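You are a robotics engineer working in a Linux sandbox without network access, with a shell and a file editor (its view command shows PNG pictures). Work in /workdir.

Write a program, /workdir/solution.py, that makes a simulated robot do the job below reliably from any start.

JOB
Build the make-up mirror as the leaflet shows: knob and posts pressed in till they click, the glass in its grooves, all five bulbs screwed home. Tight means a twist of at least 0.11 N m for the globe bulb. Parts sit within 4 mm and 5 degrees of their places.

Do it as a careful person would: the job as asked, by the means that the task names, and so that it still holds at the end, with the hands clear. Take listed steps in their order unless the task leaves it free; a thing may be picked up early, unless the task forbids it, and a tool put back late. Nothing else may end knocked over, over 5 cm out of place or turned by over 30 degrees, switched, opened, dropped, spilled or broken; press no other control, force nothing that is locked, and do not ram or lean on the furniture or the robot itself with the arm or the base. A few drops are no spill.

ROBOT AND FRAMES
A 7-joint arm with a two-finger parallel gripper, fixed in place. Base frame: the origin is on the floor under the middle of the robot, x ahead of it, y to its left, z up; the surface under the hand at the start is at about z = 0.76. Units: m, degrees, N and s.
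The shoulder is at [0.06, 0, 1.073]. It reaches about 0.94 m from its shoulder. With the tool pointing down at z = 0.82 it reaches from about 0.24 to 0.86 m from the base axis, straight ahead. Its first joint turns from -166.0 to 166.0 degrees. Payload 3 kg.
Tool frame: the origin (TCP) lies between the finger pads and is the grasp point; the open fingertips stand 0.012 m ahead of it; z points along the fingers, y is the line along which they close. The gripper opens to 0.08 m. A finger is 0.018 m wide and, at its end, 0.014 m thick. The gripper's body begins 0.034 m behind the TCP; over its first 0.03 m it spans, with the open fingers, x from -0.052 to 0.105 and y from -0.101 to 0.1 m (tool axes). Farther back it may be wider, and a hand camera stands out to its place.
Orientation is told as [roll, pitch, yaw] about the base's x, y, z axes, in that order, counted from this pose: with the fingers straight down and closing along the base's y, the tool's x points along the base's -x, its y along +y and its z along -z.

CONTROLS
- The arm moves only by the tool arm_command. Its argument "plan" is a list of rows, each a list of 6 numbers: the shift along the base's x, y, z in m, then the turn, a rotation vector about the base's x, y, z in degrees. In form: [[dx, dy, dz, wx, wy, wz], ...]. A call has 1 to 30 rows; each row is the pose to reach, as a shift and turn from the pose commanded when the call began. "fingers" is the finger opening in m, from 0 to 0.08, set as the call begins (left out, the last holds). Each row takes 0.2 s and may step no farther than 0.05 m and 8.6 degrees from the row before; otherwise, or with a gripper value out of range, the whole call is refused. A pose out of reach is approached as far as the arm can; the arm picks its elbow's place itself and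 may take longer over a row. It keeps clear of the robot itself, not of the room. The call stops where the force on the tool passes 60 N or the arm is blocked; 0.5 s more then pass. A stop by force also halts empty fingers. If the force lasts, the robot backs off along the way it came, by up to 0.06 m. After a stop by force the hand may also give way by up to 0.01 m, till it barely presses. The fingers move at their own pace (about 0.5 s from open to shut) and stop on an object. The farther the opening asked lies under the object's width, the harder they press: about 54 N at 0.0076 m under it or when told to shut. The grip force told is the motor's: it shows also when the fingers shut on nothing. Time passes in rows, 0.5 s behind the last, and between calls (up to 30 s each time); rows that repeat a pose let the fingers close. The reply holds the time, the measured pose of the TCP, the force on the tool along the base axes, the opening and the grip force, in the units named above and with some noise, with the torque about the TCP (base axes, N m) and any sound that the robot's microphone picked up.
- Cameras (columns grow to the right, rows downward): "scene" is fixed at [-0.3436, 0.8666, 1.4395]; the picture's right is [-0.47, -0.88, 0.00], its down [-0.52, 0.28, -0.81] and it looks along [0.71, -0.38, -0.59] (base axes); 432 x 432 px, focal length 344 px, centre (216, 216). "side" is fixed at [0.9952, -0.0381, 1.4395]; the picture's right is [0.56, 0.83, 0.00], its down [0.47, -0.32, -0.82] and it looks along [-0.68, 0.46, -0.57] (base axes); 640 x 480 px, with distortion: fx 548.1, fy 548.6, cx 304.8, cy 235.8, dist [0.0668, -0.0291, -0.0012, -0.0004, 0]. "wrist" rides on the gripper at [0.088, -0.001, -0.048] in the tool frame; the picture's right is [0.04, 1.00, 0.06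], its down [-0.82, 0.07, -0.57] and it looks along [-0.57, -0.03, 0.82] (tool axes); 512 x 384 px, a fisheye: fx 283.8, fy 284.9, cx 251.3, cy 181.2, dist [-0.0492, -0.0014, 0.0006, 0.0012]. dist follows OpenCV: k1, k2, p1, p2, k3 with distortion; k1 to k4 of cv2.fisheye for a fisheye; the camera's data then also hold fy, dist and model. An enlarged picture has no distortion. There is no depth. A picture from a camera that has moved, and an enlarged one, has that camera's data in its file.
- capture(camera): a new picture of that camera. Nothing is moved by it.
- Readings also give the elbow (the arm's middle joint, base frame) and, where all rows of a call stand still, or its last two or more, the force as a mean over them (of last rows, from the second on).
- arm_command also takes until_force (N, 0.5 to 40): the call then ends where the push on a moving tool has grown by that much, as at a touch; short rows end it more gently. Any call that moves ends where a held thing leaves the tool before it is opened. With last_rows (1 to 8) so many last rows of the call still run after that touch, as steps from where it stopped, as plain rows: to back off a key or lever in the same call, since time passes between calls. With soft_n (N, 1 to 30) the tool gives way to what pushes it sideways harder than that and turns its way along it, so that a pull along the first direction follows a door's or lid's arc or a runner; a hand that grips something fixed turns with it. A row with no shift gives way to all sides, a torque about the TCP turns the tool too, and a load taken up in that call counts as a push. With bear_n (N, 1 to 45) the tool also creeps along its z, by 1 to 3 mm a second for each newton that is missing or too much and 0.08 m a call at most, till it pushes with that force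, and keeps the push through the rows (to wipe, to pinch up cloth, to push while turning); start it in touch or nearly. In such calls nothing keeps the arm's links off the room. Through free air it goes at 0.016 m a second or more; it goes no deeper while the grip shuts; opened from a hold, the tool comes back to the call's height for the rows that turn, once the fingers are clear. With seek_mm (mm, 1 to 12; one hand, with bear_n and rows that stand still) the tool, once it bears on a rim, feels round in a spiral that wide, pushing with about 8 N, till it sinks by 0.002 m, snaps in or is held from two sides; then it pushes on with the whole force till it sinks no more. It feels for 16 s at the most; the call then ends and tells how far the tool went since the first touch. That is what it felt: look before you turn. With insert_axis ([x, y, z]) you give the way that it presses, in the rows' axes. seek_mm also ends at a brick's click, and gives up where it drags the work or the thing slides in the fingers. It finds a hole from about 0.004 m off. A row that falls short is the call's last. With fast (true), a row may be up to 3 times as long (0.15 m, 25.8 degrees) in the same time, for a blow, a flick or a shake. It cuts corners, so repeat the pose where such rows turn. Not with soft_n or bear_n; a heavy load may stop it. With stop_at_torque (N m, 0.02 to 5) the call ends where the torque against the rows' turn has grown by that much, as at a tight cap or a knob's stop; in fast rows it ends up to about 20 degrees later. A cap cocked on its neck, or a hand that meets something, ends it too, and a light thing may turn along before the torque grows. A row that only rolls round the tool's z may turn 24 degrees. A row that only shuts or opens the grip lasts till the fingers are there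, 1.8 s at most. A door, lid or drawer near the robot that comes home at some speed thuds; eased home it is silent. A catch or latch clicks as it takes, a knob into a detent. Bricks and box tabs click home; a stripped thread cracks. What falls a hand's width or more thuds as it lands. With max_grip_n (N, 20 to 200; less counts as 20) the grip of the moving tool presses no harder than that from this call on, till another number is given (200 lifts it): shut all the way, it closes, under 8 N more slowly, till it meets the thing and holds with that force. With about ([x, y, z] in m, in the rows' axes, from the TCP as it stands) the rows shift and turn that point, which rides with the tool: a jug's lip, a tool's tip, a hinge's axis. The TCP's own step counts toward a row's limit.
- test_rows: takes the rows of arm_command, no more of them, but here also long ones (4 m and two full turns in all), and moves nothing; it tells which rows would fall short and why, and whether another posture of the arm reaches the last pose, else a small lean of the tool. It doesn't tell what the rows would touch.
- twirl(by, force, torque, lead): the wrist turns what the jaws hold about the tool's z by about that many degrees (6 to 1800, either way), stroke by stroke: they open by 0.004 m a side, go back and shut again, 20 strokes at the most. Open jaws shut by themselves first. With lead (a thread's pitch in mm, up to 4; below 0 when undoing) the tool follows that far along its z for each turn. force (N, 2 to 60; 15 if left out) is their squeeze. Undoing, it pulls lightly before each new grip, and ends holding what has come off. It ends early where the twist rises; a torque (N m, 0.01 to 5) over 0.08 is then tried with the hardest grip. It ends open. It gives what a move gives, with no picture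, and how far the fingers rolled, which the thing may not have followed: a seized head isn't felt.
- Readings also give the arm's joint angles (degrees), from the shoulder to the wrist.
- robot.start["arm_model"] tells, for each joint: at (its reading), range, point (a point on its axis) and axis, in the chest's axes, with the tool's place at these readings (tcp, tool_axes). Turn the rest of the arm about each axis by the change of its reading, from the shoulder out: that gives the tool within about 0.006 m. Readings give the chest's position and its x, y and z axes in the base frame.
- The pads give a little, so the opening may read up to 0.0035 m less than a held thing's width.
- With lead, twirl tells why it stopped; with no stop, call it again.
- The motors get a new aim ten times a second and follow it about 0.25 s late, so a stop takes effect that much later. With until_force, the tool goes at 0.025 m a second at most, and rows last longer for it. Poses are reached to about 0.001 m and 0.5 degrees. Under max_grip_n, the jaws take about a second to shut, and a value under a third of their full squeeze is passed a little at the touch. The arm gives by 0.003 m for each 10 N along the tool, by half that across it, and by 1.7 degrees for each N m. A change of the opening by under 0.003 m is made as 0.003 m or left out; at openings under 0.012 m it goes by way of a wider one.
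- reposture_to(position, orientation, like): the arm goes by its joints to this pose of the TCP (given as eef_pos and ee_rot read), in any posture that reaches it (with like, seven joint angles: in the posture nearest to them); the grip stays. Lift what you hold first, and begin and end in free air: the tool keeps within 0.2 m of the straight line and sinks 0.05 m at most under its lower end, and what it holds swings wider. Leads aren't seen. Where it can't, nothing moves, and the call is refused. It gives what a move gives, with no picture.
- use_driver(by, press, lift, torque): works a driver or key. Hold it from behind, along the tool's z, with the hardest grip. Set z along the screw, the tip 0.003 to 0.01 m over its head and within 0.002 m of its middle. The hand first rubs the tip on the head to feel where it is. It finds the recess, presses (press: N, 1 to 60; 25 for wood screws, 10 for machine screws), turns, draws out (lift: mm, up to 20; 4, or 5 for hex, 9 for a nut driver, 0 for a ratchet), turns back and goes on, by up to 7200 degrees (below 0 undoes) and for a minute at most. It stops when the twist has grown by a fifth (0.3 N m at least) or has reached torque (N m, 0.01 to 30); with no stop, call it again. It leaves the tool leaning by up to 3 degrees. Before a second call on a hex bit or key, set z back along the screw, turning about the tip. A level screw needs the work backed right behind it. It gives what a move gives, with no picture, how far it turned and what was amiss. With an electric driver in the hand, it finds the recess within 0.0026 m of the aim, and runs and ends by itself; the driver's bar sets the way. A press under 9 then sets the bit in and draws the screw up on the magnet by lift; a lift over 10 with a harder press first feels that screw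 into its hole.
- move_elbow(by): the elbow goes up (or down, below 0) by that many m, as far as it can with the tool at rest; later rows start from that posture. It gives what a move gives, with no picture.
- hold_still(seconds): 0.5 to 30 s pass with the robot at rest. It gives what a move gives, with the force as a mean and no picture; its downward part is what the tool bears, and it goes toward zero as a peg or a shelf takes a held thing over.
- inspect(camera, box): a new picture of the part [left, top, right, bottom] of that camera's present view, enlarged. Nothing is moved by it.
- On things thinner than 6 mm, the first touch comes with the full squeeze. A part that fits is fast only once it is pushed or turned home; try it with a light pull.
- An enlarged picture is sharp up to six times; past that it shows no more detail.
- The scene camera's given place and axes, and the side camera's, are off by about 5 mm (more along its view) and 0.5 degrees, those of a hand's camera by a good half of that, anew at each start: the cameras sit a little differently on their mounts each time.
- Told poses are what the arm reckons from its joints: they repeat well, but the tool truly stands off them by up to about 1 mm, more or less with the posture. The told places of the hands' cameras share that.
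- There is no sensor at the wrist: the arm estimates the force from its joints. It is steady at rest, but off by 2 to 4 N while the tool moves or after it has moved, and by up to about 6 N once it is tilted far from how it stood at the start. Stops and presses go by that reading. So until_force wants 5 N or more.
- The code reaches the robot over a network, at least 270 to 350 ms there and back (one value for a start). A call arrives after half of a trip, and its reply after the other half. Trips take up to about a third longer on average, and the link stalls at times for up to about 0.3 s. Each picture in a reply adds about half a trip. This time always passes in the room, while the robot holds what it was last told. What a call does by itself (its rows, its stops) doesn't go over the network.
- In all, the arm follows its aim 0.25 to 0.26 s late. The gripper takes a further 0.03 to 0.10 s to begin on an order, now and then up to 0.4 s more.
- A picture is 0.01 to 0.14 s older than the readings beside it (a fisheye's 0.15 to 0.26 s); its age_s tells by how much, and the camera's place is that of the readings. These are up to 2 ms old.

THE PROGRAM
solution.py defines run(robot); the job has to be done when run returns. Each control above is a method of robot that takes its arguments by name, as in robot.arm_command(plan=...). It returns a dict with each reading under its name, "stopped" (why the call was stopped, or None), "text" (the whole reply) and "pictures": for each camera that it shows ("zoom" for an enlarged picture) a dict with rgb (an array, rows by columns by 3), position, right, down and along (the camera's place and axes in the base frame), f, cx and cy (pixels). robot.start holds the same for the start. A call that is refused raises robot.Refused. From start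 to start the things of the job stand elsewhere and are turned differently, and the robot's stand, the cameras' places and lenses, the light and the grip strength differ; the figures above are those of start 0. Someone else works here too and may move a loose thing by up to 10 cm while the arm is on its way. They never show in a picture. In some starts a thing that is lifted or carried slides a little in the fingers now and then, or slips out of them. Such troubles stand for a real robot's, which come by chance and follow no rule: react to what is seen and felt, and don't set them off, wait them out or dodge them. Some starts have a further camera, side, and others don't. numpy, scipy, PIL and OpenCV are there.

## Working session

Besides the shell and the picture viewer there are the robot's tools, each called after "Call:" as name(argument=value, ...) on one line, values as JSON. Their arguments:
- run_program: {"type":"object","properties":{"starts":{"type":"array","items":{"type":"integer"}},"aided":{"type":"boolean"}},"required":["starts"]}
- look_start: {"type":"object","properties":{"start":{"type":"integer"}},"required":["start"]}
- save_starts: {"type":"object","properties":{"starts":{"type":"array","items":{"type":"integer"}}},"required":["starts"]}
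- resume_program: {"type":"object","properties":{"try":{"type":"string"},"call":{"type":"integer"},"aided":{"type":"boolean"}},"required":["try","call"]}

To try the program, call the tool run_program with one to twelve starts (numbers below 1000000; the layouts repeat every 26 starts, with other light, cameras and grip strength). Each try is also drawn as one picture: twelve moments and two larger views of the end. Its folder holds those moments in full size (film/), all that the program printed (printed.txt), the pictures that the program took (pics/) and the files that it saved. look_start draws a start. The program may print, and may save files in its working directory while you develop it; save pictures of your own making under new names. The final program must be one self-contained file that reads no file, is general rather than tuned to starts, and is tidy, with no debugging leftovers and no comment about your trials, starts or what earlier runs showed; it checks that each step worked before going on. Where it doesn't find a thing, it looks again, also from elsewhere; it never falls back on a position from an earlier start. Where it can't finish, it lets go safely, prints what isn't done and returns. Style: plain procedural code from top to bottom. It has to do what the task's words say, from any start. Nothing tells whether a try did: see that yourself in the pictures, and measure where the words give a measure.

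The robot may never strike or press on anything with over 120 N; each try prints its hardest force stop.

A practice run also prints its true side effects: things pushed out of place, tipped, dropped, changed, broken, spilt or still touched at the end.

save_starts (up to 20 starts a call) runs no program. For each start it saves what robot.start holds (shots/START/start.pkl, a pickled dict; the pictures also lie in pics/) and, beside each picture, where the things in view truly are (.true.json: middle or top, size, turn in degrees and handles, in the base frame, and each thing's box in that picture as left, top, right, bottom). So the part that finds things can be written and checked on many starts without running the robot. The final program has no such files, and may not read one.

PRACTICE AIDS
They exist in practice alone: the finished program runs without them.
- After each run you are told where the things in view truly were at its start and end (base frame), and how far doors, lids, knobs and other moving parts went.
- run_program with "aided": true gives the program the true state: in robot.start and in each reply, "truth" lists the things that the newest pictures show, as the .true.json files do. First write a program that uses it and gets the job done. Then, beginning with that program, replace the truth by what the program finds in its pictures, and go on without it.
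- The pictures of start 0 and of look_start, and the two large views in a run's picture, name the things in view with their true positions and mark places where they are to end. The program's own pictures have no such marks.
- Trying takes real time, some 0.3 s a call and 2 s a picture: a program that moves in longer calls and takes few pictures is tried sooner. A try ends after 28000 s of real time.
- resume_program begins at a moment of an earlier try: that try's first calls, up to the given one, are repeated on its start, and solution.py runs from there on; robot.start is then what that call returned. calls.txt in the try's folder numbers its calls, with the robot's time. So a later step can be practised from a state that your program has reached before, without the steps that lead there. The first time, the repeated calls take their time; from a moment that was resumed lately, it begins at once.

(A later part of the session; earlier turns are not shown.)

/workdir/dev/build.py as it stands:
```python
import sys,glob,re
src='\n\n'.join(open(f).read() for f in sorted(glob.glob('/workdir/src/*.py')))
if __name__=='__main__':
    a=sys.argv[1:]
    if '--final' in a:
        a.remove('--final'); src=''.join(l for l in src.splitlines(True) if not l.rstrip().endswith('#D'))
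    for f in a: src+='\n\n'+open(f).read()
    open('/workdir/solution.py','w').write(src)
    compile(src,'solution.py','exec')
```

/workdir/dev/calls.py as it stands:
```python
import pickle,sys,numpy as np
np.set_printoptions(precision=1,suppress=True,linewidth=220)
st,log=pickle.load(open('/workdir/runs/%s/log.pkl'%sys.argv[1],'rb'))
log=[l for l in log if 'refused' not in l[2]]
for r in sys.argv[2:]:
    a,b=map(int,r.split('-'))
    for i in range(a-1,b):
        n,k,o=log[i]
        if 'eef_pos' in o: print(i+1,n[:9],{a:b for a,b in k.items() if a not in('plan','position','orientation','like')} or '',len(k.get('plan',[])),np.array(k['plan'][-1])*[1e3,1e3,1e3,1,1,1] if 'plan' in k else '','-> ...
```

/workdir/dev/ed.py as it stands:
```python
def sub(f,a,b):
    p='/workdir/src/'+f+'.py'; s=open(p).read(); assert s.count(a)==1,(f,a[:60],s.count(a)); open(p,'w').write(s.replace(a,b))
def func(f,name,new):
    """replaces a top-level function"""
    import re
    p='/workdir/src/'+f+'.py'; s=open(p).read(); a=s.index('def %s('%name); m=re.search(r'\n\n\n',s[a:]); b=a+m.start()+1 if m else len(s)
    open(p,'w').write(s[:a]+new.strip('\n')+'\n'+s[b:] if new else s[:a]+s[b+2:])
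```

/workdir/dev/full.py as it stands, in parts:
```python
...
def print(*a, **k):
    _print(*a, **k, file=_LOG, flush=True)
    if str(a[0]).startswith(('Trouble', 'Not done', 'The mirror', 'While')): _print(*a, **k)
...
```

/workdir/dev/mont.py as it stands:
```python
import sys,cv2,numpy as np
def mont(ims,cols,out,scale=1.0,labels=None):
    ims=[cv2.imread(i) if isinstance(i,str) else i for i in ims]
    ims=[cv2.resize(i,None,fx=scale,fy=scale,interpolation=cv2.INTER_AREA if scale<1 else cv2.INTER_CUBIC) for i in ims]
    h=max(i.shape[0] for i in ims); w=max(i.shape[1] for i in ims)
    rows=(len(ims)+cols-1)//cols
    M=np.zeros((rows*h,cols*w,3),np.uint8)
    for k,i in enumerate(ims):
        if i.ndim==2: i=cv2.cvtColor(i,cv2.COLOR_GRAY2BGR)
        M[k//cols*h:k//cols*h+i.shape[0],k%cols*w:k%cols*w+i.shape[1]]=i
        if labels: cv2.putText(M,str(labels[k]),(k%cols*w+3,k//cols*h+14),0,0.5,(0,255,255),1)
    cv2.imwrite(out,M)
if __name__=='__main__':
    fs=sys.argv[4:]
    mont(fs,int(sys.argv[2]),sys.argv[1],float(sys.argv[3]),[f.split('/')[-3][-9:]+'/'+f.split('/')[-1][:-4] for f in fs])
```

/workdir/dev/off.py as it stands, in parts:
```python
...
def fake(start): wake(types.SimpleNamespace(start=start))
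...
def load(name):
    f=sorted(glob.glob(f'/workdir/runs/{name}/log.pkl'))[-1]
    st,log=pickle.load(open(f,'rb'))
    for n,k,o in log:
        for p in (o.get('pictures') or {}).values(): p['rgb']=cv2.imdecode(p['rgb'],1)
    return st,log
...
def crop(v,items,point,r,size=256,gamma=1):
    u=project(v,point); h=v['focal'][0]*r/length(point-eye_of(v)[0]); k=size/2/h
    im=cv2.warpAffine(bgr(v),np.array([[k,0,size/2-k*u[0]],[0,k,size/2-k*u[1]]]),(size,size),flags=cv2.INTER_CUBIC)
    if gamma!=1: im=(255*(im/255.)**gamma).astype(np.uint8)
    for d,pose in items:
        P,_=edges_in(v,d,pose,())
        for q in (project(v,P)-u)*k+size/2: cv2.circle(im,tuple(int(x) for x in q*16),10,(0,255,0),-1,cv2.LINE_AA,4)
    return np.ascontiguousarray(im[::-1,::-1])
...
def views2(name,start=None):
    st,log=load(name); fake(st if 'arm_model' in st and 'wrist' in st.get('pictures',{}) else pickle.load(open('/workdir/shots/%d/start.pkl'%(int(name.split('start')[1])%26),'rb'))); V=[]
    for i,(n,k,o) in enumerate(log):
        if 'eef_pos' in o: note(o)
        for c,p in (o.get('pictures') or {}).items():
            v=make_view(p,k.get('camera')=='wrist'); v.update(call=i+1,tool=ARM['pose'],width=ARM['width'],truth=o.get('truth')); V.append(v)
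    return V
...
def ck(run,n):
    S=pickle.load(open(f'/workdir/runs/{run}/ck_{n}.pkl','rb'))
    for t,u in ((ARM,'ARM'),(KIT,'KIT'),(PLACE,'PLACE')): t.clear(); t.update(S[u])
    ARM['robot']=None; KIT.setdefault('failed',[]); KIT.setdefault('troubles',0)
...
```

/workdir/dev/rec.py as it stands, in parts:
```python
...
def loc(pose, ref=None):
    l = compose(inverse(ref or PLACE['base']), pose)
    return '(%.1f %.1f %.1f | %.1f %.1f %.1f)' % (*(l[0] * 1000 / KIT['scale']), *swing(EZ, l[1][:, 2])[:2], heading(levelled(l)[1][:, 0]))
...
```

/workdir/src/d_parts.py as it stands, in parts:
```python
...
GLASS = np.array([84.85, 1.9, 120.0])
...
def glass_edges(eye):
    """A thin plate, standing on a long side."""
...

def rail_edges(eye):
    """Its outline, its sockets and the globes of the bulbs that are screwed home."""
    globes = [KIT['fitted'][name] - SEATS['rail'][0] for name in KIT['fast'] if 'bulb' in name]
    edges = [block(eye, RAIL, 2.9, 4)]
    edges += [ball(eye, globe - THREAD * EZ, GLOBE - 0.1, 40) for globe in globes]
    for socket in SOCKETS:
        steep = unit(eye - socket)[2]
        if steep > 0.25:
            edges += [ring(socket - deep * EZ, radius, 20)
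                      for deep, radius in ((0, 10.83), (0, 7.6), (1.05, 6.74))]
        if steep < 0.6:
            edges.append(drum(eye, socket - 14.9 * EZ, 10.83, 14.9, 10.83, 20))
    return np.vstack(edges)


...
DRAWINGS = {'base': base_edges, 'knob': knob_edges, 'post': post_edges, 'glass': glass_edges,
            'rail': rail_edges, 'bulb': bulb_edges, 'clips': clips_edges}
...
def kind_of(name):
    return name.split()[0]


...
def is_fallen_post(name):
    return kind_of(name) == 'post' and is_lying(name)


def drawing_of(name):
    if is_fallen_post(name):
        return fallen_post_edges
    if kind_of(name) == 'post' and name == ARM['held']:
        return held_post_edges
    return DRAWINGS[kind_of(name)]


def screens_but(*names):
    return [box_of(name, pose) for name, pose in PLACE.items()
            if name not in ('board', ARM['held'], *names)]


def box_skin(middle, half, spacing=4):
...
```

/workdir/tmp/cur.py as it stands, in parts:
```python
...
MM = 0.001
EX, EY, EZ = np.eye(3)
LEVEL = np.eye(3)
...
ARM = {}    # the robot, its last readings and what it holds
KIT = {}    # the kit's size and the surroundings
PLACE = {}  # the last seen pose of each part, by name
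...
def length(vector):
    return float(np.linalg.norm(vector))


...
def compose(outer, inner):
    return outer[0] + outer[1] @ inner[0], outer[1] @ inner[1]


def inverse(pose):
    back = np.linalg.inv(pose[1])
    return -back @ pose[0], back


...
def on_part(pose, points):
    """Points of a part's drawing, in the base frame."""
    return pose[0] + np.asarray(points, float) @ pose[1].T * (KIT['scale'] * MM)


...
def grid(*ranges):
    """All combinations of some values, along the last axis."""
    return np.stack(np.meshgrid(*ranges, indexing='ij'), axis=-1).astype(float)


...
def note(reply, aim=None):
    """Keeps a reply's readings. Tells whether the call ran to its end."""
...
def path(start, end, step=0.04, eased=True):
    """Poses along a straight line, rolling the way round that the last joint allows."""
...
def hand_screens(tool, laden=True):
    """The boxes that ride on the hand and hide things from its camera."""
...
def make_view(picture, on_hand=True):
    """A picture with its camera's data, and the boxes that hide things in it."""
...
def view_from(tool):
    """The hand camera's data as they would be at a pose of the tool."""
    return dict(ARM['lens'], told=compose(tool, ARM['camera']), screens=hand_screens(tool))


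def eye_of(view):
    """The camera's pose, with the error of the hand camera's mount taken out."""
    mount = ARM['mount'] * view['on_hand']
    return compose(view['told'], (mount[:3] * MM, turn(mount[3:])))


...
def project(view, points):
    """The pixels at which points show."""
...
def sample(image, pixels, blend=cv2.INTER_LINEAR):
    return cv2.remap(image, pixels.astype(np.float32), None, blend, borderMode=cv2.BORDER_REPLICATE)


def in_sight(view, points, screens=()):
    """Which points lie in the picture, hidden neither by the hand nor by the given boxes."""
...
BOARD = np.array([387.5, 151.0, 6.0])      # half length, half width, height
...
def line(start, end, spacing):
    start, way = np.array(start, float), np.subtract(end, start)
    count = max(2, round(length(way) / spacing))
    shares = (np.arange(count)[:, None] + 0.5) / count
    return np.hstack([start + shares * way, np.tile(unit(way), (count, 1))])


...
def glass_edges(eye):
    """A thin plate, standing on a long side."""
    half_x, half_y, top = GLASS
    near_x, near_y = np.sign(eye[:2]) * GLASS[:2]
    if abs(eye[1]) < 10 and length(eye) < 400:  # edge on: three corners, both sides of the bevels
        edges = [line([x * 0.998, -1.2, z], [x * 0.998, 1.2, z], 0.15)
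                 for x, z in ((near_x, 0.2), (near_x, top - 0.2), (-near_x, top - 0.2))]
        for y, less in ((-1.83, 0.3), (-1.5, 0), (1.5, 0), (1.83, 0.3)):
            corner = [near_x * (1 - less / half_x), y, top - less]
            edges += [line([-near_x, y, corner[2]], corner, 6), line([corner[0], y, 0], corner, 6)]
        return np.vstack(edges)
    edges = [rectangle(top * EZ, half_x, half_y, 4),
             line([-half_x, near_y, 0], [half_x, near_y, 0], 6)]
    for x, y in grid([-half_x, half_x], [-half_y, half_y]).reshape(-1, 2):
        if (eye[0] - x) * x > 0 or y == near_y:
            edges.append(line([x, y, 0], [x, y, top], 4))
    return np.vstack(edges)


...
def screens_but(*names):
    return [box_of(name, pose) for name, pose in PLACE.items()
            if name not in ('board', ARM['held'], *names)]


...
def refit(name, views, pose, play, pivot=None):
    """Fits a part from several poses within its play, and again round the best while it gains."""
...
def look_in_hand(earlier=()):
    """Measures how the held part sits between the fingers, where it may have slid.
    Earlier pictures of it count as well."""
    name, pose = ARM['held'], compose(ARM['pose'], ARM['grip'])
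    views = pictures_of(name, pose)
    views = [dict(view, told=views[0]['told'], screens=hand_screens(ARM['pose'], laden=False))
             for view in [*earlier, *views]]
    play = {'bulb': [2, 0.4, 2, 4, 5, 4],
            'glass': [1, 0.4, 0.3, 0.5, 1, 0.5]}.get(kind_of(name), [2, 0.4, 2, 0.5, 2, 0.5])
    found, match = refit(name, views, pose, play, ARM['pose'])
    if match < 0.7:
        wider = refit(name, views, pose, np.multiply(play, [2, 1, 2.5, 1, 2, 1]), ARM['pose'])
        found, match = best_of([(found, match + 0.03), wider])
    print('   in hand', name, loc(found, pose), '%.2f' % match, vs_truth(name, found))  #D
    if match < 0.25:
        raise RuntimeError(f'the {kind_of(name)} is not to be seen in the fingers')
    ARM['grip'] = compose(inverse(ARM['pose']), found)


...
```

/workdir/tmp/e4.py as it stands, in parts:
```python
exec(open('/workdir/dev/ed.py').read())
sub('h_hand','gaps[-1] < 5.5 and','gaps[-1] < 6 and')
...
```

```bash
cd /workdir && cat > tmp/e1.py <<'EOF'
exec(open('/workdir/dev/ed.py').read())
sub('d_parts','''    if abs(eye[1]) < 10 and length(eye) < 400:  # edge on: three corners, both sides of the bevels
''','''    if abs(eye[1]) < 10 and length(eye) < 400:  # edge on: the corners, both sides of the bevels
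''')
sub('d_parts','''line([corner[0], y, 0], corner, 6)]
        return np.vstack(edges)
''','''line([corner[0], y, 0], corner, 6)]
        edges, end_shows = np.vstack(edges), abs(eye[0]) > half_x + 5
        return edges[end_shows | (edges[:, 2] > top - 1)]
''')
EOF
python tmp/e1.py; cat > tmp/g3.py <<'EOF'
exec(open('/workdir/dev/off.py').read())
D=pickle.load(open('tmp/glassD.pkl','rb'))
part=int(sys.argv[1])
for run,S,pics,last,line_,rim in D[part::2]:
    for t,u in ((ARM,'ARM'),(KIT,'KIT'),(PLACE,'PLACE')): t.clear(); t.update(S[u])
    ARM['robot']=None; note(last)
    V=[make_view(p) for p in pics]; tool=ARM['pose']
    V=[dict(v,told=V[3]['told'],screens=hand_screens(tool,laden=False)) for v in V]
    pose=compose(tool,ARM['grip']); eye=(eye_of(V[0])[0]-pose[0])@pose[1]/(KIT['scale']*MM)
    play=[1, 0.4, 0.3, 0.5, 1, 0.5]
    f,m=refit('glass',V,pose,play,tool)
    print(run[:3]+run[9:].rjust(7),'eye %3d %3d'%(abs(eye[0]),eye[2]),'old',line_.split(' tr')[0].strip(),'RIM' if rim else '','new',loc(f,pose),'%.2f'%m)
EOF
(python tmp/g3.py 0 > tmp/g3_0.txt &  python tmp/g3.py 1 > tmp/g3_1.txt; wait); cat tmp/g3_0.txt tmp/g3_1.txt | sort -k4,4n | python -c "
import sys,re
for l in sys.stdin:
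    o,n=re.findall(r'\(([^)]*)\) ([\d.]+)',l); f=lambda t:[float(x) for x in t[0].replace('|','').split()]
    a,b=f(o),f(n); print(l.split('old')[0].replace('eye ',''),'x %.1f>%.1f z %.1f>%.1f ry %.1f>%.1f m %s>%s'%(a[0],b[0],a[2],b[2],a[4],b[4],o[1],n[1]),'RIM' if 'RIM' in l else '')
"
```

```text
Traceback (most recent call last):
Traceback (most recent call last):
  File "/workdir/tmp/g3.py", line 11, in <module>
    f,m=refit('glass',V,pose,play,tool)
        ~~~~~^^^^^^^^^^^^^^^^^^^^^^^^^^
  File "/workdir/tmp/cur.py", line 1268, in refit
    found, match = fit(views, drawing, compose(moved, inverse(hinge)), play,
                   ~~~^^^^^^^^^^^^^^^^^^^^^^^^^^^^^^^^^^^^^^^^^^^^^^^^^^^^^^
  File "/workdir/tmp/g3.py", line 11, in <module>
    f,m=refit('glass',V,pose,play,tool)
        ~~~~~^^^^^^^^^^^^^^^^^^^^^^^^^^
  File "/workdir/tmp/cur.py", line 695, in fit
    sides, offsets, grain, clear = search_edges(view, points, ways, reach)
                                   ~~~~~~~~~~~~^^^^^^^^^^^^^^^^^^^^^^^^^^^
  File "/workdir/tmp/cur.py", line 666, in search_edges
    step = sum(sign * sample(view['tone'], spots + (stride * (sign * across + k * along))[:, None],
  File "/workdir/tmp/cur.py", line 1268, in refit
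    found, match = fit(views, drawing, compose(moved, inverse(hinge)), play,
                   ~~~^^^^^^^^^^^^^^^^^^^^^^^^^^^^^^^^^^^^^^^^^^^^^^^^^^^^^^
  File "/workdir/tmp/cur.py", line 666, in <genexpr>
    step = sum(sign * sample(view['tone'], spots + (stride * (sign * across + k * along))[:, None],
                      ~~~~~~^^^^^^^^^^^^^^^^^^^^^^^^^^^^^^^^^^^^^^^^^^^^^^^^^^^^^^^^^^^^^^^^^^^^^^^
  File "/workdir/tmp/cur.py", line 695, in fit
    sides, offsets, grain, clear = search_edges(view, points, ways, reach)
                                   ~~~~~~~~~~~~^^^^^^^^^^^^^^^^^^^^^^^^^^^
  File "/workdir/tmp/cur.py", line 313, in sample
    return cv2.remap(image, pixels.astype(np.float32), None, blend, borderMode=cv2.BORDER_REPLICATE)
           ~~~~~~~~~^^^^^^^^^^^^^^^^^^^^^^^^^^^^^^^^^^^^^^^^^^^^^^^^^^^^^^^^^^^^^^^^^^^^^^^^^^^^^^^^
  File "/workdir/tmp/cur.py", line 666, in search_edges
    step = sum(sign * sample(view['tone'], spots + (stride * (sign * across + k * along))[:, None],
  File "/workdir/tmp/cur.py", line 666, in <genexpr>
    step = sum(sign * sample(view['tone'], spots + (stride * (sign * across + k * along))[:, None],
                      ~~~~~~^^^^^^^^^^^^^^^^^^^^^^^^^^^^^^^^^^^^^^^^^^^^^^^^^^^^^^^^^^^^^^^^^^^^^^^
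  File "/workdir/tmp/cur.py", line 313, in sample
    return cv2.remap(image, pixels.astype(np.float32), None, blend, borderMode=cv2.BORDER_REPLICATE)
           ~~~~~~~~~^^^^^^^^^^^^^^^^^^^^^^^^^^^^^^^^^^^^^^^^^^^^^^^^^^^^^^^^^^^^^^^^^^^^^^^^^^^^^^^^
cv2.error: OpenCV(4.12.0) /io/opencv/modules/imgproc/src/imgwarp.cpp:1713: error: (-215:Assertion failed) dst.cols < SHRT_MAX && dst.rows < SHRT_MAX && src.cols < SHRT_MAX && src.rows < SHRT_MAX in function 'remap'

cv2.error: OpenCV(4.12.0) /io/opencv/modules/imgproc/src/imgwarp.cpp:1713: error: (-215:Assertion failed) dst.cols < SHRT_MAX && dst.rows < SHRT_MAX && src.cols < SHRT_MAX && src.rows < SHRT_MAX in function 'remap'
```

```bash
cd /workdir && sed -i 's/V=\[make_view(p) for p in pics\]/V=[make_view(dict(p,rgb=cv2.imdecode(p["rgb"],1))) for p in pics]/' tmp/g3.py; cat > tmp/g3s.py <<'EOF'
import sys,re
for l in sys.stdin:
    o,n=re.findall(r'\(([^)]*)\) ([\d.]+)',l); f=lambda t:[float(x) for x in t[0].replace('|','').split()]
    a,b=f(o),f(n); print(' '.join(l.split('old')[0].replace('eye ','').split()),'x %.1f>%.1f z %.1f>%.1f ry %.1f>%.1f m %s>%s'%(a[0],b[0],a[2],b[2],a[4],b[4],o[1][2:],n[1][2:]),'RIM' if 'RIM' in l else '')
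EOF
(python tmp/g3.py 0 > tmp/g3_0.txt 2>&1 &  python tmp/g3.py 1 > tmp/g3_1.txt 2>&1; wait); cat tmp/g3_0.txt tmp/g3_1.txt | python tmp/g3s.py | sort -k3,3n
```

```text
049 663854 70 184 x 0.8>0.4 z 0.2>0.2 ry -0.1>0.1 m 72>92 
035 22 71 180 x 3.4>0.1 z -0.2>0.1 ry -1.8>0.0 m 73>94 RIM
044 7822 73 189 x 0.9>0.3 z 0.1>0.2 ry -0.2>0.1 m 70>93 
042 48 76 184 x 2.6>-1.2 z -0.1>0.2 ry -1.2>0.8 m 71>91 RIM
044 26016 86 151 x 0.3>-1.3 z 0.2>-0.2 ry -0.1>-0.8 m 87>64 
043 40 88 154 x -0.2>4.2 z -0.1>0.1 ry -0.1>-0.6 m 88>69 
042 51 89 156 x -0.4>-0.2 z -0.1>-0.1 ry 0.0>-1.4 m 86>82 
034 13 90 153 x 0.5>0.6 z -0.3>0.1 ry 0.2>-1.2 m 86>79 
042 59 90 159 x -0.6>-1.6 z -0.1>-0.1 ry 0.0>0.5 m 89>79 
043 56 90 161 x -0.5>-1.5 z -0.1>-0.1 ry -0.3>0.2 m 90>80 
043 69 90 155 x 0.0>0.0 z -0.6>-0.6 ry 0.1>0.1 m 88>88 
034 42 91 155 x 0.5>0.5 z -0.3>-0.3 ry 0.0>0.0 m 87>87 
035 21 91 159 x -0.7>-0.7 z -0.2>-0.2 ry 0.0>0.0 m 90>90 
044 5224 91 154 x -0.6>-0.6 z -0.0>-0.0 ry 0.2>0.2 m 80>80 
049 476492 91 158 x -0.0>-0.0 z -0.1>-0.1 ry 0.1>0.1 m 85>85 
034 28 92 160 x 0.7>0.7 z -0.1>-0.1 ry 0.0>0.0 m 91>91 
035 45 92 152 x -0.9>-0.9 z 0.2>0.2 ry -0.0>-0.0 m 86>86 
043 71 92 163 x -0.7>-0.7 z -0.1>-0.1 ry 1.1>1.1 m 87>87 
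043 73 92 157 x -0.7>-0.7 z -0.1>-0.1 ry -0.1>-0.1 m 80>80 
047 420412 92 161 x -1.2>-1.2 z 0.1>0.1 ry 0.8>0.8 m 78>78 
047 611158 92 158 x -1.0>-1.0 z -0.1>-0.1 ry -0.1>-0.1 m 90>90 
034 37 93 161 x -1.4>-1.4 z -0.1>-0.1 ry 0.3>0.3 m 88>88 
042 62 93 162 x -1.0>-1.0 z -0.1>-0.1 ry 0.1>0.1 m 91>91 
042 70 93 170 x -1.0>-1.0 z -0.1>-0.1 ry 0.1>0.1 m 89>89 
047 903400 93 160 x 0.6>0.6 z -0.1>-0.1 ry -0.0>-0.0 m 90>90 
043 53 94 160 x -0.2>-0.2 z -0.1>-0.1 ry -0.2>-0.2 m 85>85 
034 26 95 159 x -0.9>-0.9 z -0.1>-0.1 ry -0.3>-0.3 m 92>92 
042 63 95 166 x -0.6>-0.6 z -0.0>-0.0 ry 0.0>0.0 m 90>90 
043 55 95 160 x -0.6>-0.6 z -0.1>-0.1 ry 0.2>0.2 m 85>85 
044 260011 95 166 x -0.0>-0.0 z -0.1>-0.1 ry -0.0>-0.0 m 79>79 
044 520003 95 165 x -0.3>-0.3 z -0.0>-0.0 ry -0.1>-0.1 m 90>90 
047 793657 95 159 x -0.1>-0.1 z -0.1>-0.1 ry -0.4>-0.4 m 83>83 
034 30 96 160 x 0.2>0.2 z -0.0>-0.0 ry -0.4>-0.4 m 91>91 
042 54 96 159 x -0.3>-0.3 z -0.0>-0.0 ry -0.2>-0.2 m 90>90 
042 57 96 156 x 1.2>1.2 z -0.1>-0.1 ry 0.0>0.0 m 87>87 
042 60 96 160 x 0.1>0.1 z -0.1>-0.1 ry 0.2>0.2 m 86>86 
043 52 96 160 x -0.1>-0.1 z -0.1>-0.1 ry -0.2>-0.2 m 88>88 
047 267526 96 159 x -0.2>-0.2 z 0.0>0.0 ry -0.2>-0.2 m 88>88 
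047 424615 96 160 x 0.0>0.0 z -0.0>-0.0 ry -0.2>-0.2 m 92>92 
043 65 97 160 x -0.1>-0.1 z 0.0>0.0 ry 0.1>0.1 m 90>90 
043 68 97 157 x -0.7>-0.7 z -0.0>-0.0 ry 0.1>0.1 m 80>80 
047 49666 97 159 x 0.5>0.5 z -0.0>-0.0 ry 0.2>0.2 m 90>90 
034 41 98 160 x 1.3>1.3 z -0.1>-0.1 ry 0.1>0.1 m 89>89 
044 130001 98 156 x -0.1>-0.1 z -0.1>-0.1 ry -0.1>-0.1 m 81>81 
034 29 99 153 x -0.6>-0.6 z 0.0>0.0 ry -0.3>-0.3 m 87>87 
035 23 99 164 x 0.4>0.4 z -0.0>-0.0 ry -0.3>-0.3 m 90>90 
035 25 99 164 x -0.0>-0.0 z 0.0>0.0 ry 0.3>0.3 m 92>92 
042 58 99 161 x -0.1>-0.1 z -0.0>-0.0 ry -0.2>-0.2 m 90>90 
043 61 99 162 x 0.4>0.4 z -0.0>-0.0 ry -0.1>-0.1 m 89>89 
044 52005 99 163 x 0.5>0.5 z -0.1>-0.1 ry 0.2>0.2 m 87>87 
035 24 100 159 x -0.0>-0.0 z -0.0>-0.0 ry 0.4>0.4 m 91>91 
047 88618 100 163 x 0.3>0.3 z -0.0>-0.0 ry 0.2>0.2 m 90>90 
044 10421 101 162 x 0.0>0.0 z 0.0>0.0 ry 0.5>0.5 m 90>90 
044 1060 101 161 x 0.8>0.8 z 0.0>0.0 ry -0.3>-0.3 m 81>81 
044 78013 101 165 x 0.1>0.1 z -0.1>-0.1 ry 0.3>0.3 m 90>90 
047 193168 101 166 x -0.2>-0.2 z -0.0>-0.0 ry -0.4>-0.4 m 89>89 
034 39 102 162 x 0.9>0.9 z -0.1>-0.1 ry 0.5>0.5 m 88>88 
035 20 102 163 x -0.3>-0.3 z -0.1>-0.1 ry 0.2>0.2 m 84>84 
043 67 102 166 x -1.4>-1.4 z -0.0>-0.0 ry 0.2>0.2 m 86>86 
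044 2623 102 158 x -0.6>-0.6 z -0.1>-0.1 ry 0.7>0.7 m 91>91 
047 633765 102 159 x -0.3>-0.3 z 0.0>0.0 ry 0.4>0.4 m 90>90 
047 435500 104 161 x -0.4>-0.4 z 0.0>0.0 ry -0.5>-0.5 m 90>90 
044 780008 105 166 x 1.4>1.4 z 0.0>0.0 ry -0.4>-0.4 m 87>87 
042 64 107 163 x 0.2>0.2 z -0.0>-0.0 ry 0.1>0.1 m 88>88 
034 31 109 166 x -0.4>-0.4 z 0.0>0.0 ry 0.5>0.5 m 89>89 
```

```bash
cd /workdir && cp bak/src_11/d_parts.py src/d_parts.py && cat > tmp/e1.py <<'EOF'
exec(open('/workdir/dev/ed.py').read())
sub('d_parts','''def rail_edges(eye):''','''def glass_top_edges(eye):
    edges = glass_edges(eye)
    return edges[edges[:, 2] > GLASS[2] - 1]


def rail_edges(eye):''')
func('d_parts','drawing_of','''
def drawing_of(name):
    """A part's drawing. Of the held glass only the top shows if the camera is over that."""
    if is_fallen_post(name):
        return fallen_post_edges
    if kind_of(name) == 'post' and name == ARM['held']:
        return held_post_edges
    if name == ARM['held'] == 'glass':
        eye = compose(inverse(ARM['grip']), eye_of(view_from((0 * EZ, LEVEL))))[0]
        if abs(eye[0]) < GLASS[0] * KIT['scale'] * MM:
            return glass_top_edges
    return DRAWINGS[kind_of(name)]
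''')
EOF
python tmp/e1.py; sed 's/^part=/drawing_of=lambda n: glass_top_edges\npart=/' tmp/g3.py > tmp/g4.py
cat > tmp/g3t.py <<'EOF'
import sys,re,numpy as np
R=[]
for l in sys.stdin:
    o,n=re.findall(r'\(([^)]*)\) ([\d.]+)',l); f=lambda t:[float(x) for x in t[0].replace('|','').split()]
    a,b=f(o),f(n); R.append([b[0]-a[0],b[1]-a[1],b[4]-a[4],float(n[1])])
    if abs(b[0]-a[0])>1.2 or abs(b[1]-a[1])>1 or float(n[1])<.72: print(' '.join(l.split('old')[0].replace('eye ','').split()),'x %.1f>%.1f y %.1f>%.1f ry %.1f>%.1f m %s>%s'%(a[0],b[0],a[1],b[1],a[4],b[4],o[1][2:],n[1][2:]),'RIM' if 'RIM' in l else '')
R=np.array(R); print(len(R),R.mean(0),R.std(0))
EOF
for g in g3 g4; do (python tmp/$g.py 0 > tmp/g3_0.txt 2>&1 &  python tmp/$g.py 1 > tmp/g3_1.txt 2>&1; wait); echo $g; cat tmp/g3_0.txt tmp/g3_1.txt | python tmp/g3t.py; done; python tmp/g1.py
```

```text
g3
042 48 76 184 x 2.6>-1.2 y 0.3>0.1 ry -1.2>0.8 m 71>91 RIM
035 22 71 180 x 3.4>0.1 y -0.9>-0.1 ry -1.8>0.0 m 73>94 RIM
049 663854 70 184 x 0.8>0.4 y 2.2>-0.2 ry -0.1>0.1 m 72>92 
65 [-0.12461538 -0.02923077  0.06615385  0.87861538] [0.61819359 0.31365001 0.33016403 0.03538261]
g4
042 48 76 184 x 2.6>-1.2 y 0.3>0.1 ry -1.2>0.8 m 71>91 RIM
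042 54 96 159 x -0.3>-1.7 y 0.3>0.1 ry -0.2>0.3 m 90>90 
043 55 95 160 x -0.6>0.7 y -0.7>-0.2 ry 0.2>-0.3 m 85>86 
043 61 99 162 x 0.4>-5.3 y 0.2>0.1 ry -0.1>3.5 m 89>87 
043 67 102 166 x -1.4>0.6 y 0.3>0.1 ry 0.2>-0.6 m 86>86 
043 69 90 155 x 0.0>-6.0 y 0.3>-0.0 ry 0.1>2.6 m 88>88 
044 1060 101 161 x 0.8>-4.4 y 1.4>0.2 ry -0.3>3.0 m 81>82 
044 260011 95 166 x -0.0>-3.0 y 0.4>0.0 ry -0.0>1.1 m 79>73 
044 2623 102 158 x -0.6>-4.8 y -0.0>0.0 ry 0.7>2.6 m 91>90 
044 780008 105 166 x 1.4>-4.8 y 0.7>0.3 ry -0.4>2.8 m 87>85 
047 267526 96 159 x -0.2>-2.4 y 0.9>-0.1 ry -0.2>0.6 m 88>89 
047 633765 102 159 x -0.3>3.0 y 0.8>0.2 ry 0.4>-2.2 m 90>85 
049 476492 91 158 x -0.0>4.8 y -0.1>0.2 ry 0.1>-2.0 m 85>84 
034 13 90 153 x 0.5>-1.6 y -0.1>-0.0 ry 0.2>-0.4 m 86>91 
034 30 96 160 x 0.2>-1.2 y 0.0>-0.1 ry -0.4>-0.3 m 91>87 
034 41 98 160 x 1.3>2.9 y 0.7>0.3 ry 0.1>0.4 m 89>85 
035 22 71 180 x 3.4>0.1 y -0.9>-0.1 ry -1.8>0.0 m 73>94 RIM
035 24 100 159 x -0.0>4.5 y 0.6>0.0 ry 0.4>-2.6 m 91>92 
042 51 89 156 x -0.4>5.2 y -0.2>-0.0 ry 0.0>-2.3 m 86>77 
042 57 96 156 x 1.2>5.2 y -0.5>-0.1 ry 0.0>-1.6 m 87>83 
042 62 93 162 x -1.0>-4.7 y -0.3>-0.3 ry 0.1>2.9 m 91>94 
042 64 107 163 x 0.2>3.5 y -0.2>0.1 ry 0.1>-0.7 m 88>90 
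043 40 88 154 x -0.2>-5.3 y 0.2>-0.1 ry -0.1>2.1 m 88>90 
043 56 90 161 x -0.5>-3.9 y 0.4>0.1 ry -0.3>2.5 m 90>92 
043 68 97 157 x -0.7>4.2 y -0.2>-0.0 ry 0.1>-1.8 m 80>84 
044 10421 101 162 x 0.0>4.3 y -0.7>-0.4 ry 0.5>-2.6 m 90>90 
044 130001 98 156 x -0.1>-3.0 y 0.2>0.1 ry -0.1>1.0 m 81>70 
044 520003 95 165 x -0.3>-2.1 y 0.3>0.2 ry -0.1>0.6 m 90>88 
044 5224 91 154 x -0.6>-7.4 y -0.2>-0.1 ry 0.2>4.1 m 80>82 
044 78013 101 165 x 0.1>2.6 y -0.7>-0.3 ry 0.3>-0.7 m 90>90 
047 193168 101 166 x -0.2>-4.2 y -0.6>-0.2 ry -0.4>2.5 m 89>88 
047 420412 92 161 x -1.2>2.4 y -0.5>-0.0 ry 0.8>0.5 m 78>89 
047 435500 104 161 x -0.4>-4.5 y 0.1>0.1 ry -0.5>2.5 m 90>91 
047 793657 95 159 x -0.1>-7.9 y 0.6>0.1 ry -0.4>4.3 m 83>87 
047 903400 93 160 x 0.6>4.5 y 0.7>0.3 ry -0.0>-1.7 m 90>88 
049 663854 70 184 x 0.8>0.4 y 2.2>-0.2 ry -0.1>0.1 m 72>92 
034 26 95 159 x -0.9>-2.4 y -0.1>-0.0 ry -0.3>0.3 m 92>92 
034 29 99 153 x -0.6>-5.3 y 0.4>0.3 ry -0.3>1.4 m 87>88 
034 31 109 166 x -0.4>4.9 y 0.6>0.2 ry 0.5>-2.9 m 89>92 
034 39 102 162 x 0.9>4.2 y -0.0>-0.0 ry 0.5>-2.2 m 88>90 
034 42 91 155 x 0.5>6.7 y 0.3>0.0 ry 0.0>-3.8 m 87>91 
035 21 91 159 x -0.7>0.7 y 0.4>0.1 ry 0.0>-1.9 m 90>92 
035 23 99 164 x 0.4>-4.0 y 0.4>0.0 ry -0.3>1.5 m 90>90 
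035 25 99 164 x -0.0>2.4 y 0.1>-0.0 ry 0.3>0.4 m 92>89 
65 [-0.4        -0.08769231  0.25846154  0.87938462] [3.33425116 0.47668977 1.83536979 0.04593899]
307 tool (9.3 22.4 292.4 | 0.2 -20.0 -179.7) narrow (-0.0 -0.1 0.0 | 0.0 0.1 0.2) 0.93
   wide (-0.2 -0.1 0.0 | 0.0 0.2 0.2) 0.93
   wider (-0.1 -0.1 -0.2 | 0.0 0.1 0.2) 0.93
335 tool (16.2 22.5 293.2 | 1.0 -13.8 179.8) narrow (-0.3 -0.1 0.0 | 0.0 0.2 0.2) 0.93
   wide (-0.5 -0.1 0.0 | 0.0 0.3 0.2) 0.93
   wider (-0.1 -0.1 -0.0 | 0.0 0.1 0.3) 0.92
406 tool (17.6 22.5 293.5 | 1.0 -14.5 -179.8) narrow (-0.4 -0.1 0.1 | 0.0 0.3 0.3) 0.93
   wide (-0.5 -0.1 0.1 | 0.0 0.3 0.2) 0.93
   wider (-0.8 -0.1 -0.2 | 0.0 0.5 0.3) 0.93
479 tool (16.9 22.3 292.8 | 1.1 -13.8 -179.8) narrow (-0.7 -0.1 0.1 | 0.0 0.4 0.2) 0.93
   wide (-0.9 -0.1 0.1 | 0.0 0.5 0.2) 0.93
   wider (-0.7 -0.1 -0.0 | 0.0 0.4 0.2) 0.93
```

```bash
cd /workdir && sed -i 's/play=\[1, 0.4, 0.3, 0.5, 1, 0.5\]/play=[0.9, 0.4, 0.3, 0.5, 0.1, 0.5]/' tmp/g4.py; g=g4; (python tmp/$g.py 0 > tmp/g3_0.txt 2>&1 &  python tmp/$g.py 1 > tmp/g3_1.txt 2>&1; wait); cat tmp/g3_0.txt tmp/g3_1.txt | python tmp/g3t.py
```

```text
042 48 76 184 x 2.6>0.2 y 0.3>0.1 ry -1.2>-0.0 m 71>91 RIM
042 60 96 160 x 0.1>1.6 y -0.1>-0.0 ry 0.2>0.0 m 86>87 
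043 73 92 157 x -0.7>1.0 y 0.9>0.4 ry -0.1>0.0 m 80>70 
044 1060 101 161 x 0.8>-0.2 y 1.4>0.1 ry -0.3>0.0 m 81>80 
044 2623 102 158 x -0.6>1.3 y -0.0>0.0 ry 0.7>0.0 m 91>85 
035 22 71 180 x 3.4>0.1 y -0.9>-0.1 ry -1.8>0.0 m 73>94 RIM
044 130001 98 156 x -0.1>-0.4 y 0.2>0.2 ry -0.1>0.0 m 81>71 
044 5224 91 154 x -0.6>-0.1 y -0.2>-0.0 ry 0.2>0.0 m 80>68 
047 420412 92 161 x -1.2>0.6 y -0.5>-0.1 ry 0.8>0.0 m 78>90 
047 435500 104 161 x -0.4>1.6 y 0.1>0.1 ry -0.5>0.0 m 90>87 
049 663854 70 184 x 0.8>0.6 y 2.2>-0.2 ry -0.1>0.0 m 72>92 
034 31 109 166 x -0.4>0.8 y 0.6>0.2 ry 0.5>0.0 m 89>89 
034 39 102 162 x 0.9>-1.6 y -0.0>-0.0 ry 0.5>-0.0 m 88>90 
034 42 91 155 x 0.5>1.9 y 0.3>-0.0 ry 0.0>0.0 m 87>82 
035 21 91 159 x -0.7>0.9 y 0.4>0.1 ry 0.0>0.0 m 90>83 
65 [ 0.02461538 -0.08615385  0.00615385  0.864     ] [1.00323029 0.48162447 0.40187136 0.0579602 ]
```

```bash
cd /workdir && cat > tmp/e1.py <<'EOF'
exec(open('/workdir/dev/ed.py').read())
sub('h_hand','''    play = {'bulb': [2, 0.4, 2, 4, 5, 4],
            'glass': [1, 0.4, 0.3, 0.5, 1, 0.5]}.get(kind_of(name), [2, 0.4, 2, 0.5, 2, 0.5])
''','''    plays = {bulb_edges: [2, 0.4, 2, 4, 5, 4], glass_edges: [1, 0.4, 0.3, 0.5, 1, 0.5],
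             glass_top_edges: [0.9, 0.4, 0.3, 0.5, 0.1, 0.5]}
    play = plays.get(drawing_of(name), [2, 0.4, 2, 0.5, 2, 0.5])
''')
EOF
python tmp/e1.py
python dev/calls.py 049_start476492 561-564 646-649 | cut -c1-230
cat > tmp/t1.py <<'EOF'
exec(open('/workdir/dev/off.py').read())
run='049_start476492'; V=views2(run); ck(run,564)
b=PLACE['bulb 4'][0]; R=KIT['room']; R=R[np.linalg.norm(R-b,axis=1)<.15]
ims=[]
vs=[v for v in V if v['call']<60 and v['on_hand'] and v['model'] and in_sight(v,b)]
vs=sorted(vs,key=lambda v:length(eye_of(v)[0]-b))
for v in [vs[0],vs[1],vs[3]]+[v for v in V if 550<v['call']<564]:
    im=crop(v,[],b+(R.mean(0)-b)*.4*bool(v['model']),.1 if v['model'] else .05,320); ims.append(im)
B=PLACE['board']; im=np.zeros((320,320,3),np.uint8)
for p in R:
    q=(p-b)@B[1]*1000; cv2.circle(im,(int(160+q[0]*1.5),int(100-q[1]*1.5)),1,(0,255,int(min(255,4*(p[2]-B[0][2])*1000))),-1)
cv2.circle(im,(160,100),25,(255,255,255),1); ims.append(im)
mont(ims,3,'tmp/m4.jpg',1.2)
EOF
python tmp/t1.py
```

```text
562 arm_comma {'until_force': 6} 4 [ -4.9  -2.3 -14.8   0.    0.   -0. ] -> [631.  371.7 791.2] [0.0, 19.9, 25.0] F [-0.3, 1.2, 2.3] J [34 57 -2 69  4 74  5]   
563 arm_comma {'until_force': 6} 7 [ -7.7  -3.6 -23.4  -0.    0.   -0. ] -> [628.2 370.4 782.5] [-0.1, 20.0, 25.0] F [-0.5, 0.5, 3.3] J [34 57 -2 70  4 72  5]  stopped in row 5: the force on the tool changed by as much as was aske
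564 arm_comma {'until_force': 6} 4 [ -4.7  -2.3 -14.6   0.1   0.   -0.1] -> [628.3 370.1 782.3] [-0.1, 20.0, 25.0] F [0.5, -0.5, 2.8] J [34 57 -2 70  4 72  5]  stopped in row 3: the force on the tool changed by as much as was aske
647 arm_comma {'until_force': 6} 4 [ -2.6   0.7 -15.2   0.   -0.   -0. ] -> [627.2 368.1 792.7] [-0.2, 10.1, -4.6] F [1.9, -0.4, 2.4] J [30 48  2 87  5 53 33]   
648 arm_comma {'until_force': 6} 7 [ -4.3   0.3 -24.7   0.1  -0.   -0.1] -> [625.8 368.6 783.5] [-0.3, 10.1, -4.7] F [0.7, 0.7, 2.5] J [30 49  2 87  5 52 33]  stopped in row 5: the force on the tool changed by as much as was aske 
649 arm_comma {'until_force': 6} 4 [ -2.7  -0.3 -15.7   0.3  -0.1  -0.1] -> [626.1 368.7 783.3] [0.0, 9.9, -4.7] F [1.4, 0.7, 2.1] J [30 49  2 88  5 52 33]  stopped in row 2: the force on the tool changed by as much as was aske 
```

View /workdir/tmp/m4.jpg

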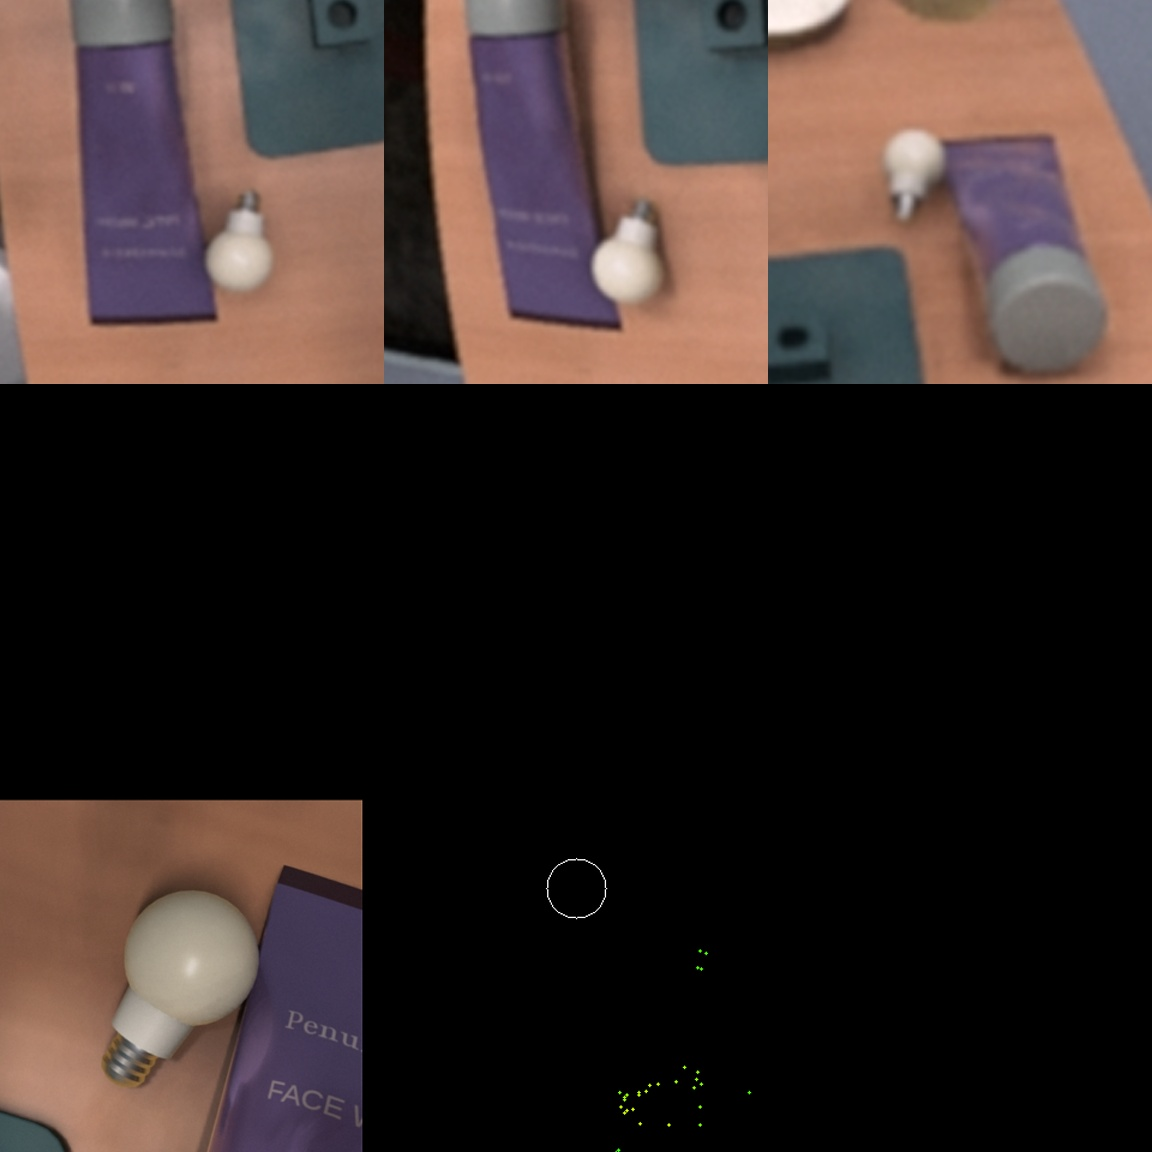

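```bash
cd /workdir && cat > tmp/t2.py <<'EOF'
exec(open('/workdir/dev/off.py').read())
import os
D=[]
for d in sorted(glob.glob('runs/04[2-9]_start*'))+sorted(glob.glob('runs/03[45]_start*')):
    run=d[5:]
    if not os.path.exists(d+'/dev.txt') or not os.path.exists(d+'/log.pkl'): continue
    m=re.search(r'== survey: call (\d+)',open(d+'/dev.txt').read())
    if not m: continue
    n=int(m.group(1)); st,log=pickle.load(open(d+'/log.pkl','rb')); fake(st); V=[]
    for nm,k,o in log[:n]:
        if 'eef_pos' in o: note(o)
        if nm=='capture' and k['camera']=='wrist':
            p=o['pictures']['wrist']; v=make_view(dict(p,rgb=cv2.imdecode(p['rgb'],1))); v['tone']=None; V.append(v)
    ck(run,n); V=V[-17:]
    B=PLACE['board']; ground=on_part(B,grid(range(-500,621,4),range(-220,281,4),[6])[:,:,0])
    C=np.array([np.where(in_sight(v,ground,screens_but())[...,None],sample(v['rgb'],project(v,ground)),0) for v in V],np.uint8)
    D.append((run,C))
pickle.dump(D,open('tmp/tubeD.pkl','wb')); print(len(D))
EOF
python tmp/t2.py; cat > tmp/t3.py <<'EOF'
exec(open('/workdir/dev/off.py').read())
D=pickle.load(open('tmp/tubeD.pkl','rb')); ims=[];L=[]
xy=grid(range(-500,621,4),range(-220,281,4)); off=(np.abs(xy)-BOARD[:2]).max(-1)>4
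for run,C in D:
    C=C[:12].astype(np.float32); seen=C.sum(-1)>0; r,g,b=np.moveaxis(C,-1,0)
    pur=(b>1.12*g)&(r>g)
    m=(pur.sum(0)>np.maximum(1,.6*seen.sum(0)))&off
    im=(C.sum(0)/np.maximum(seen.sum(0),1)[...,None]).astype(np.uint8)[...,::-1].copy()
    e=m&~ndimage.binary_erosion(m); im[e]=(0,255,0)
    ims.append(np.ascontiguousarray(im.transpose(1,0,2)[::-1])); L.append(run[9:])
mont(ims,6,'tmp/m4.jpg',.95,L)
EOF
python tmp/t3.py
```

```text
66
```

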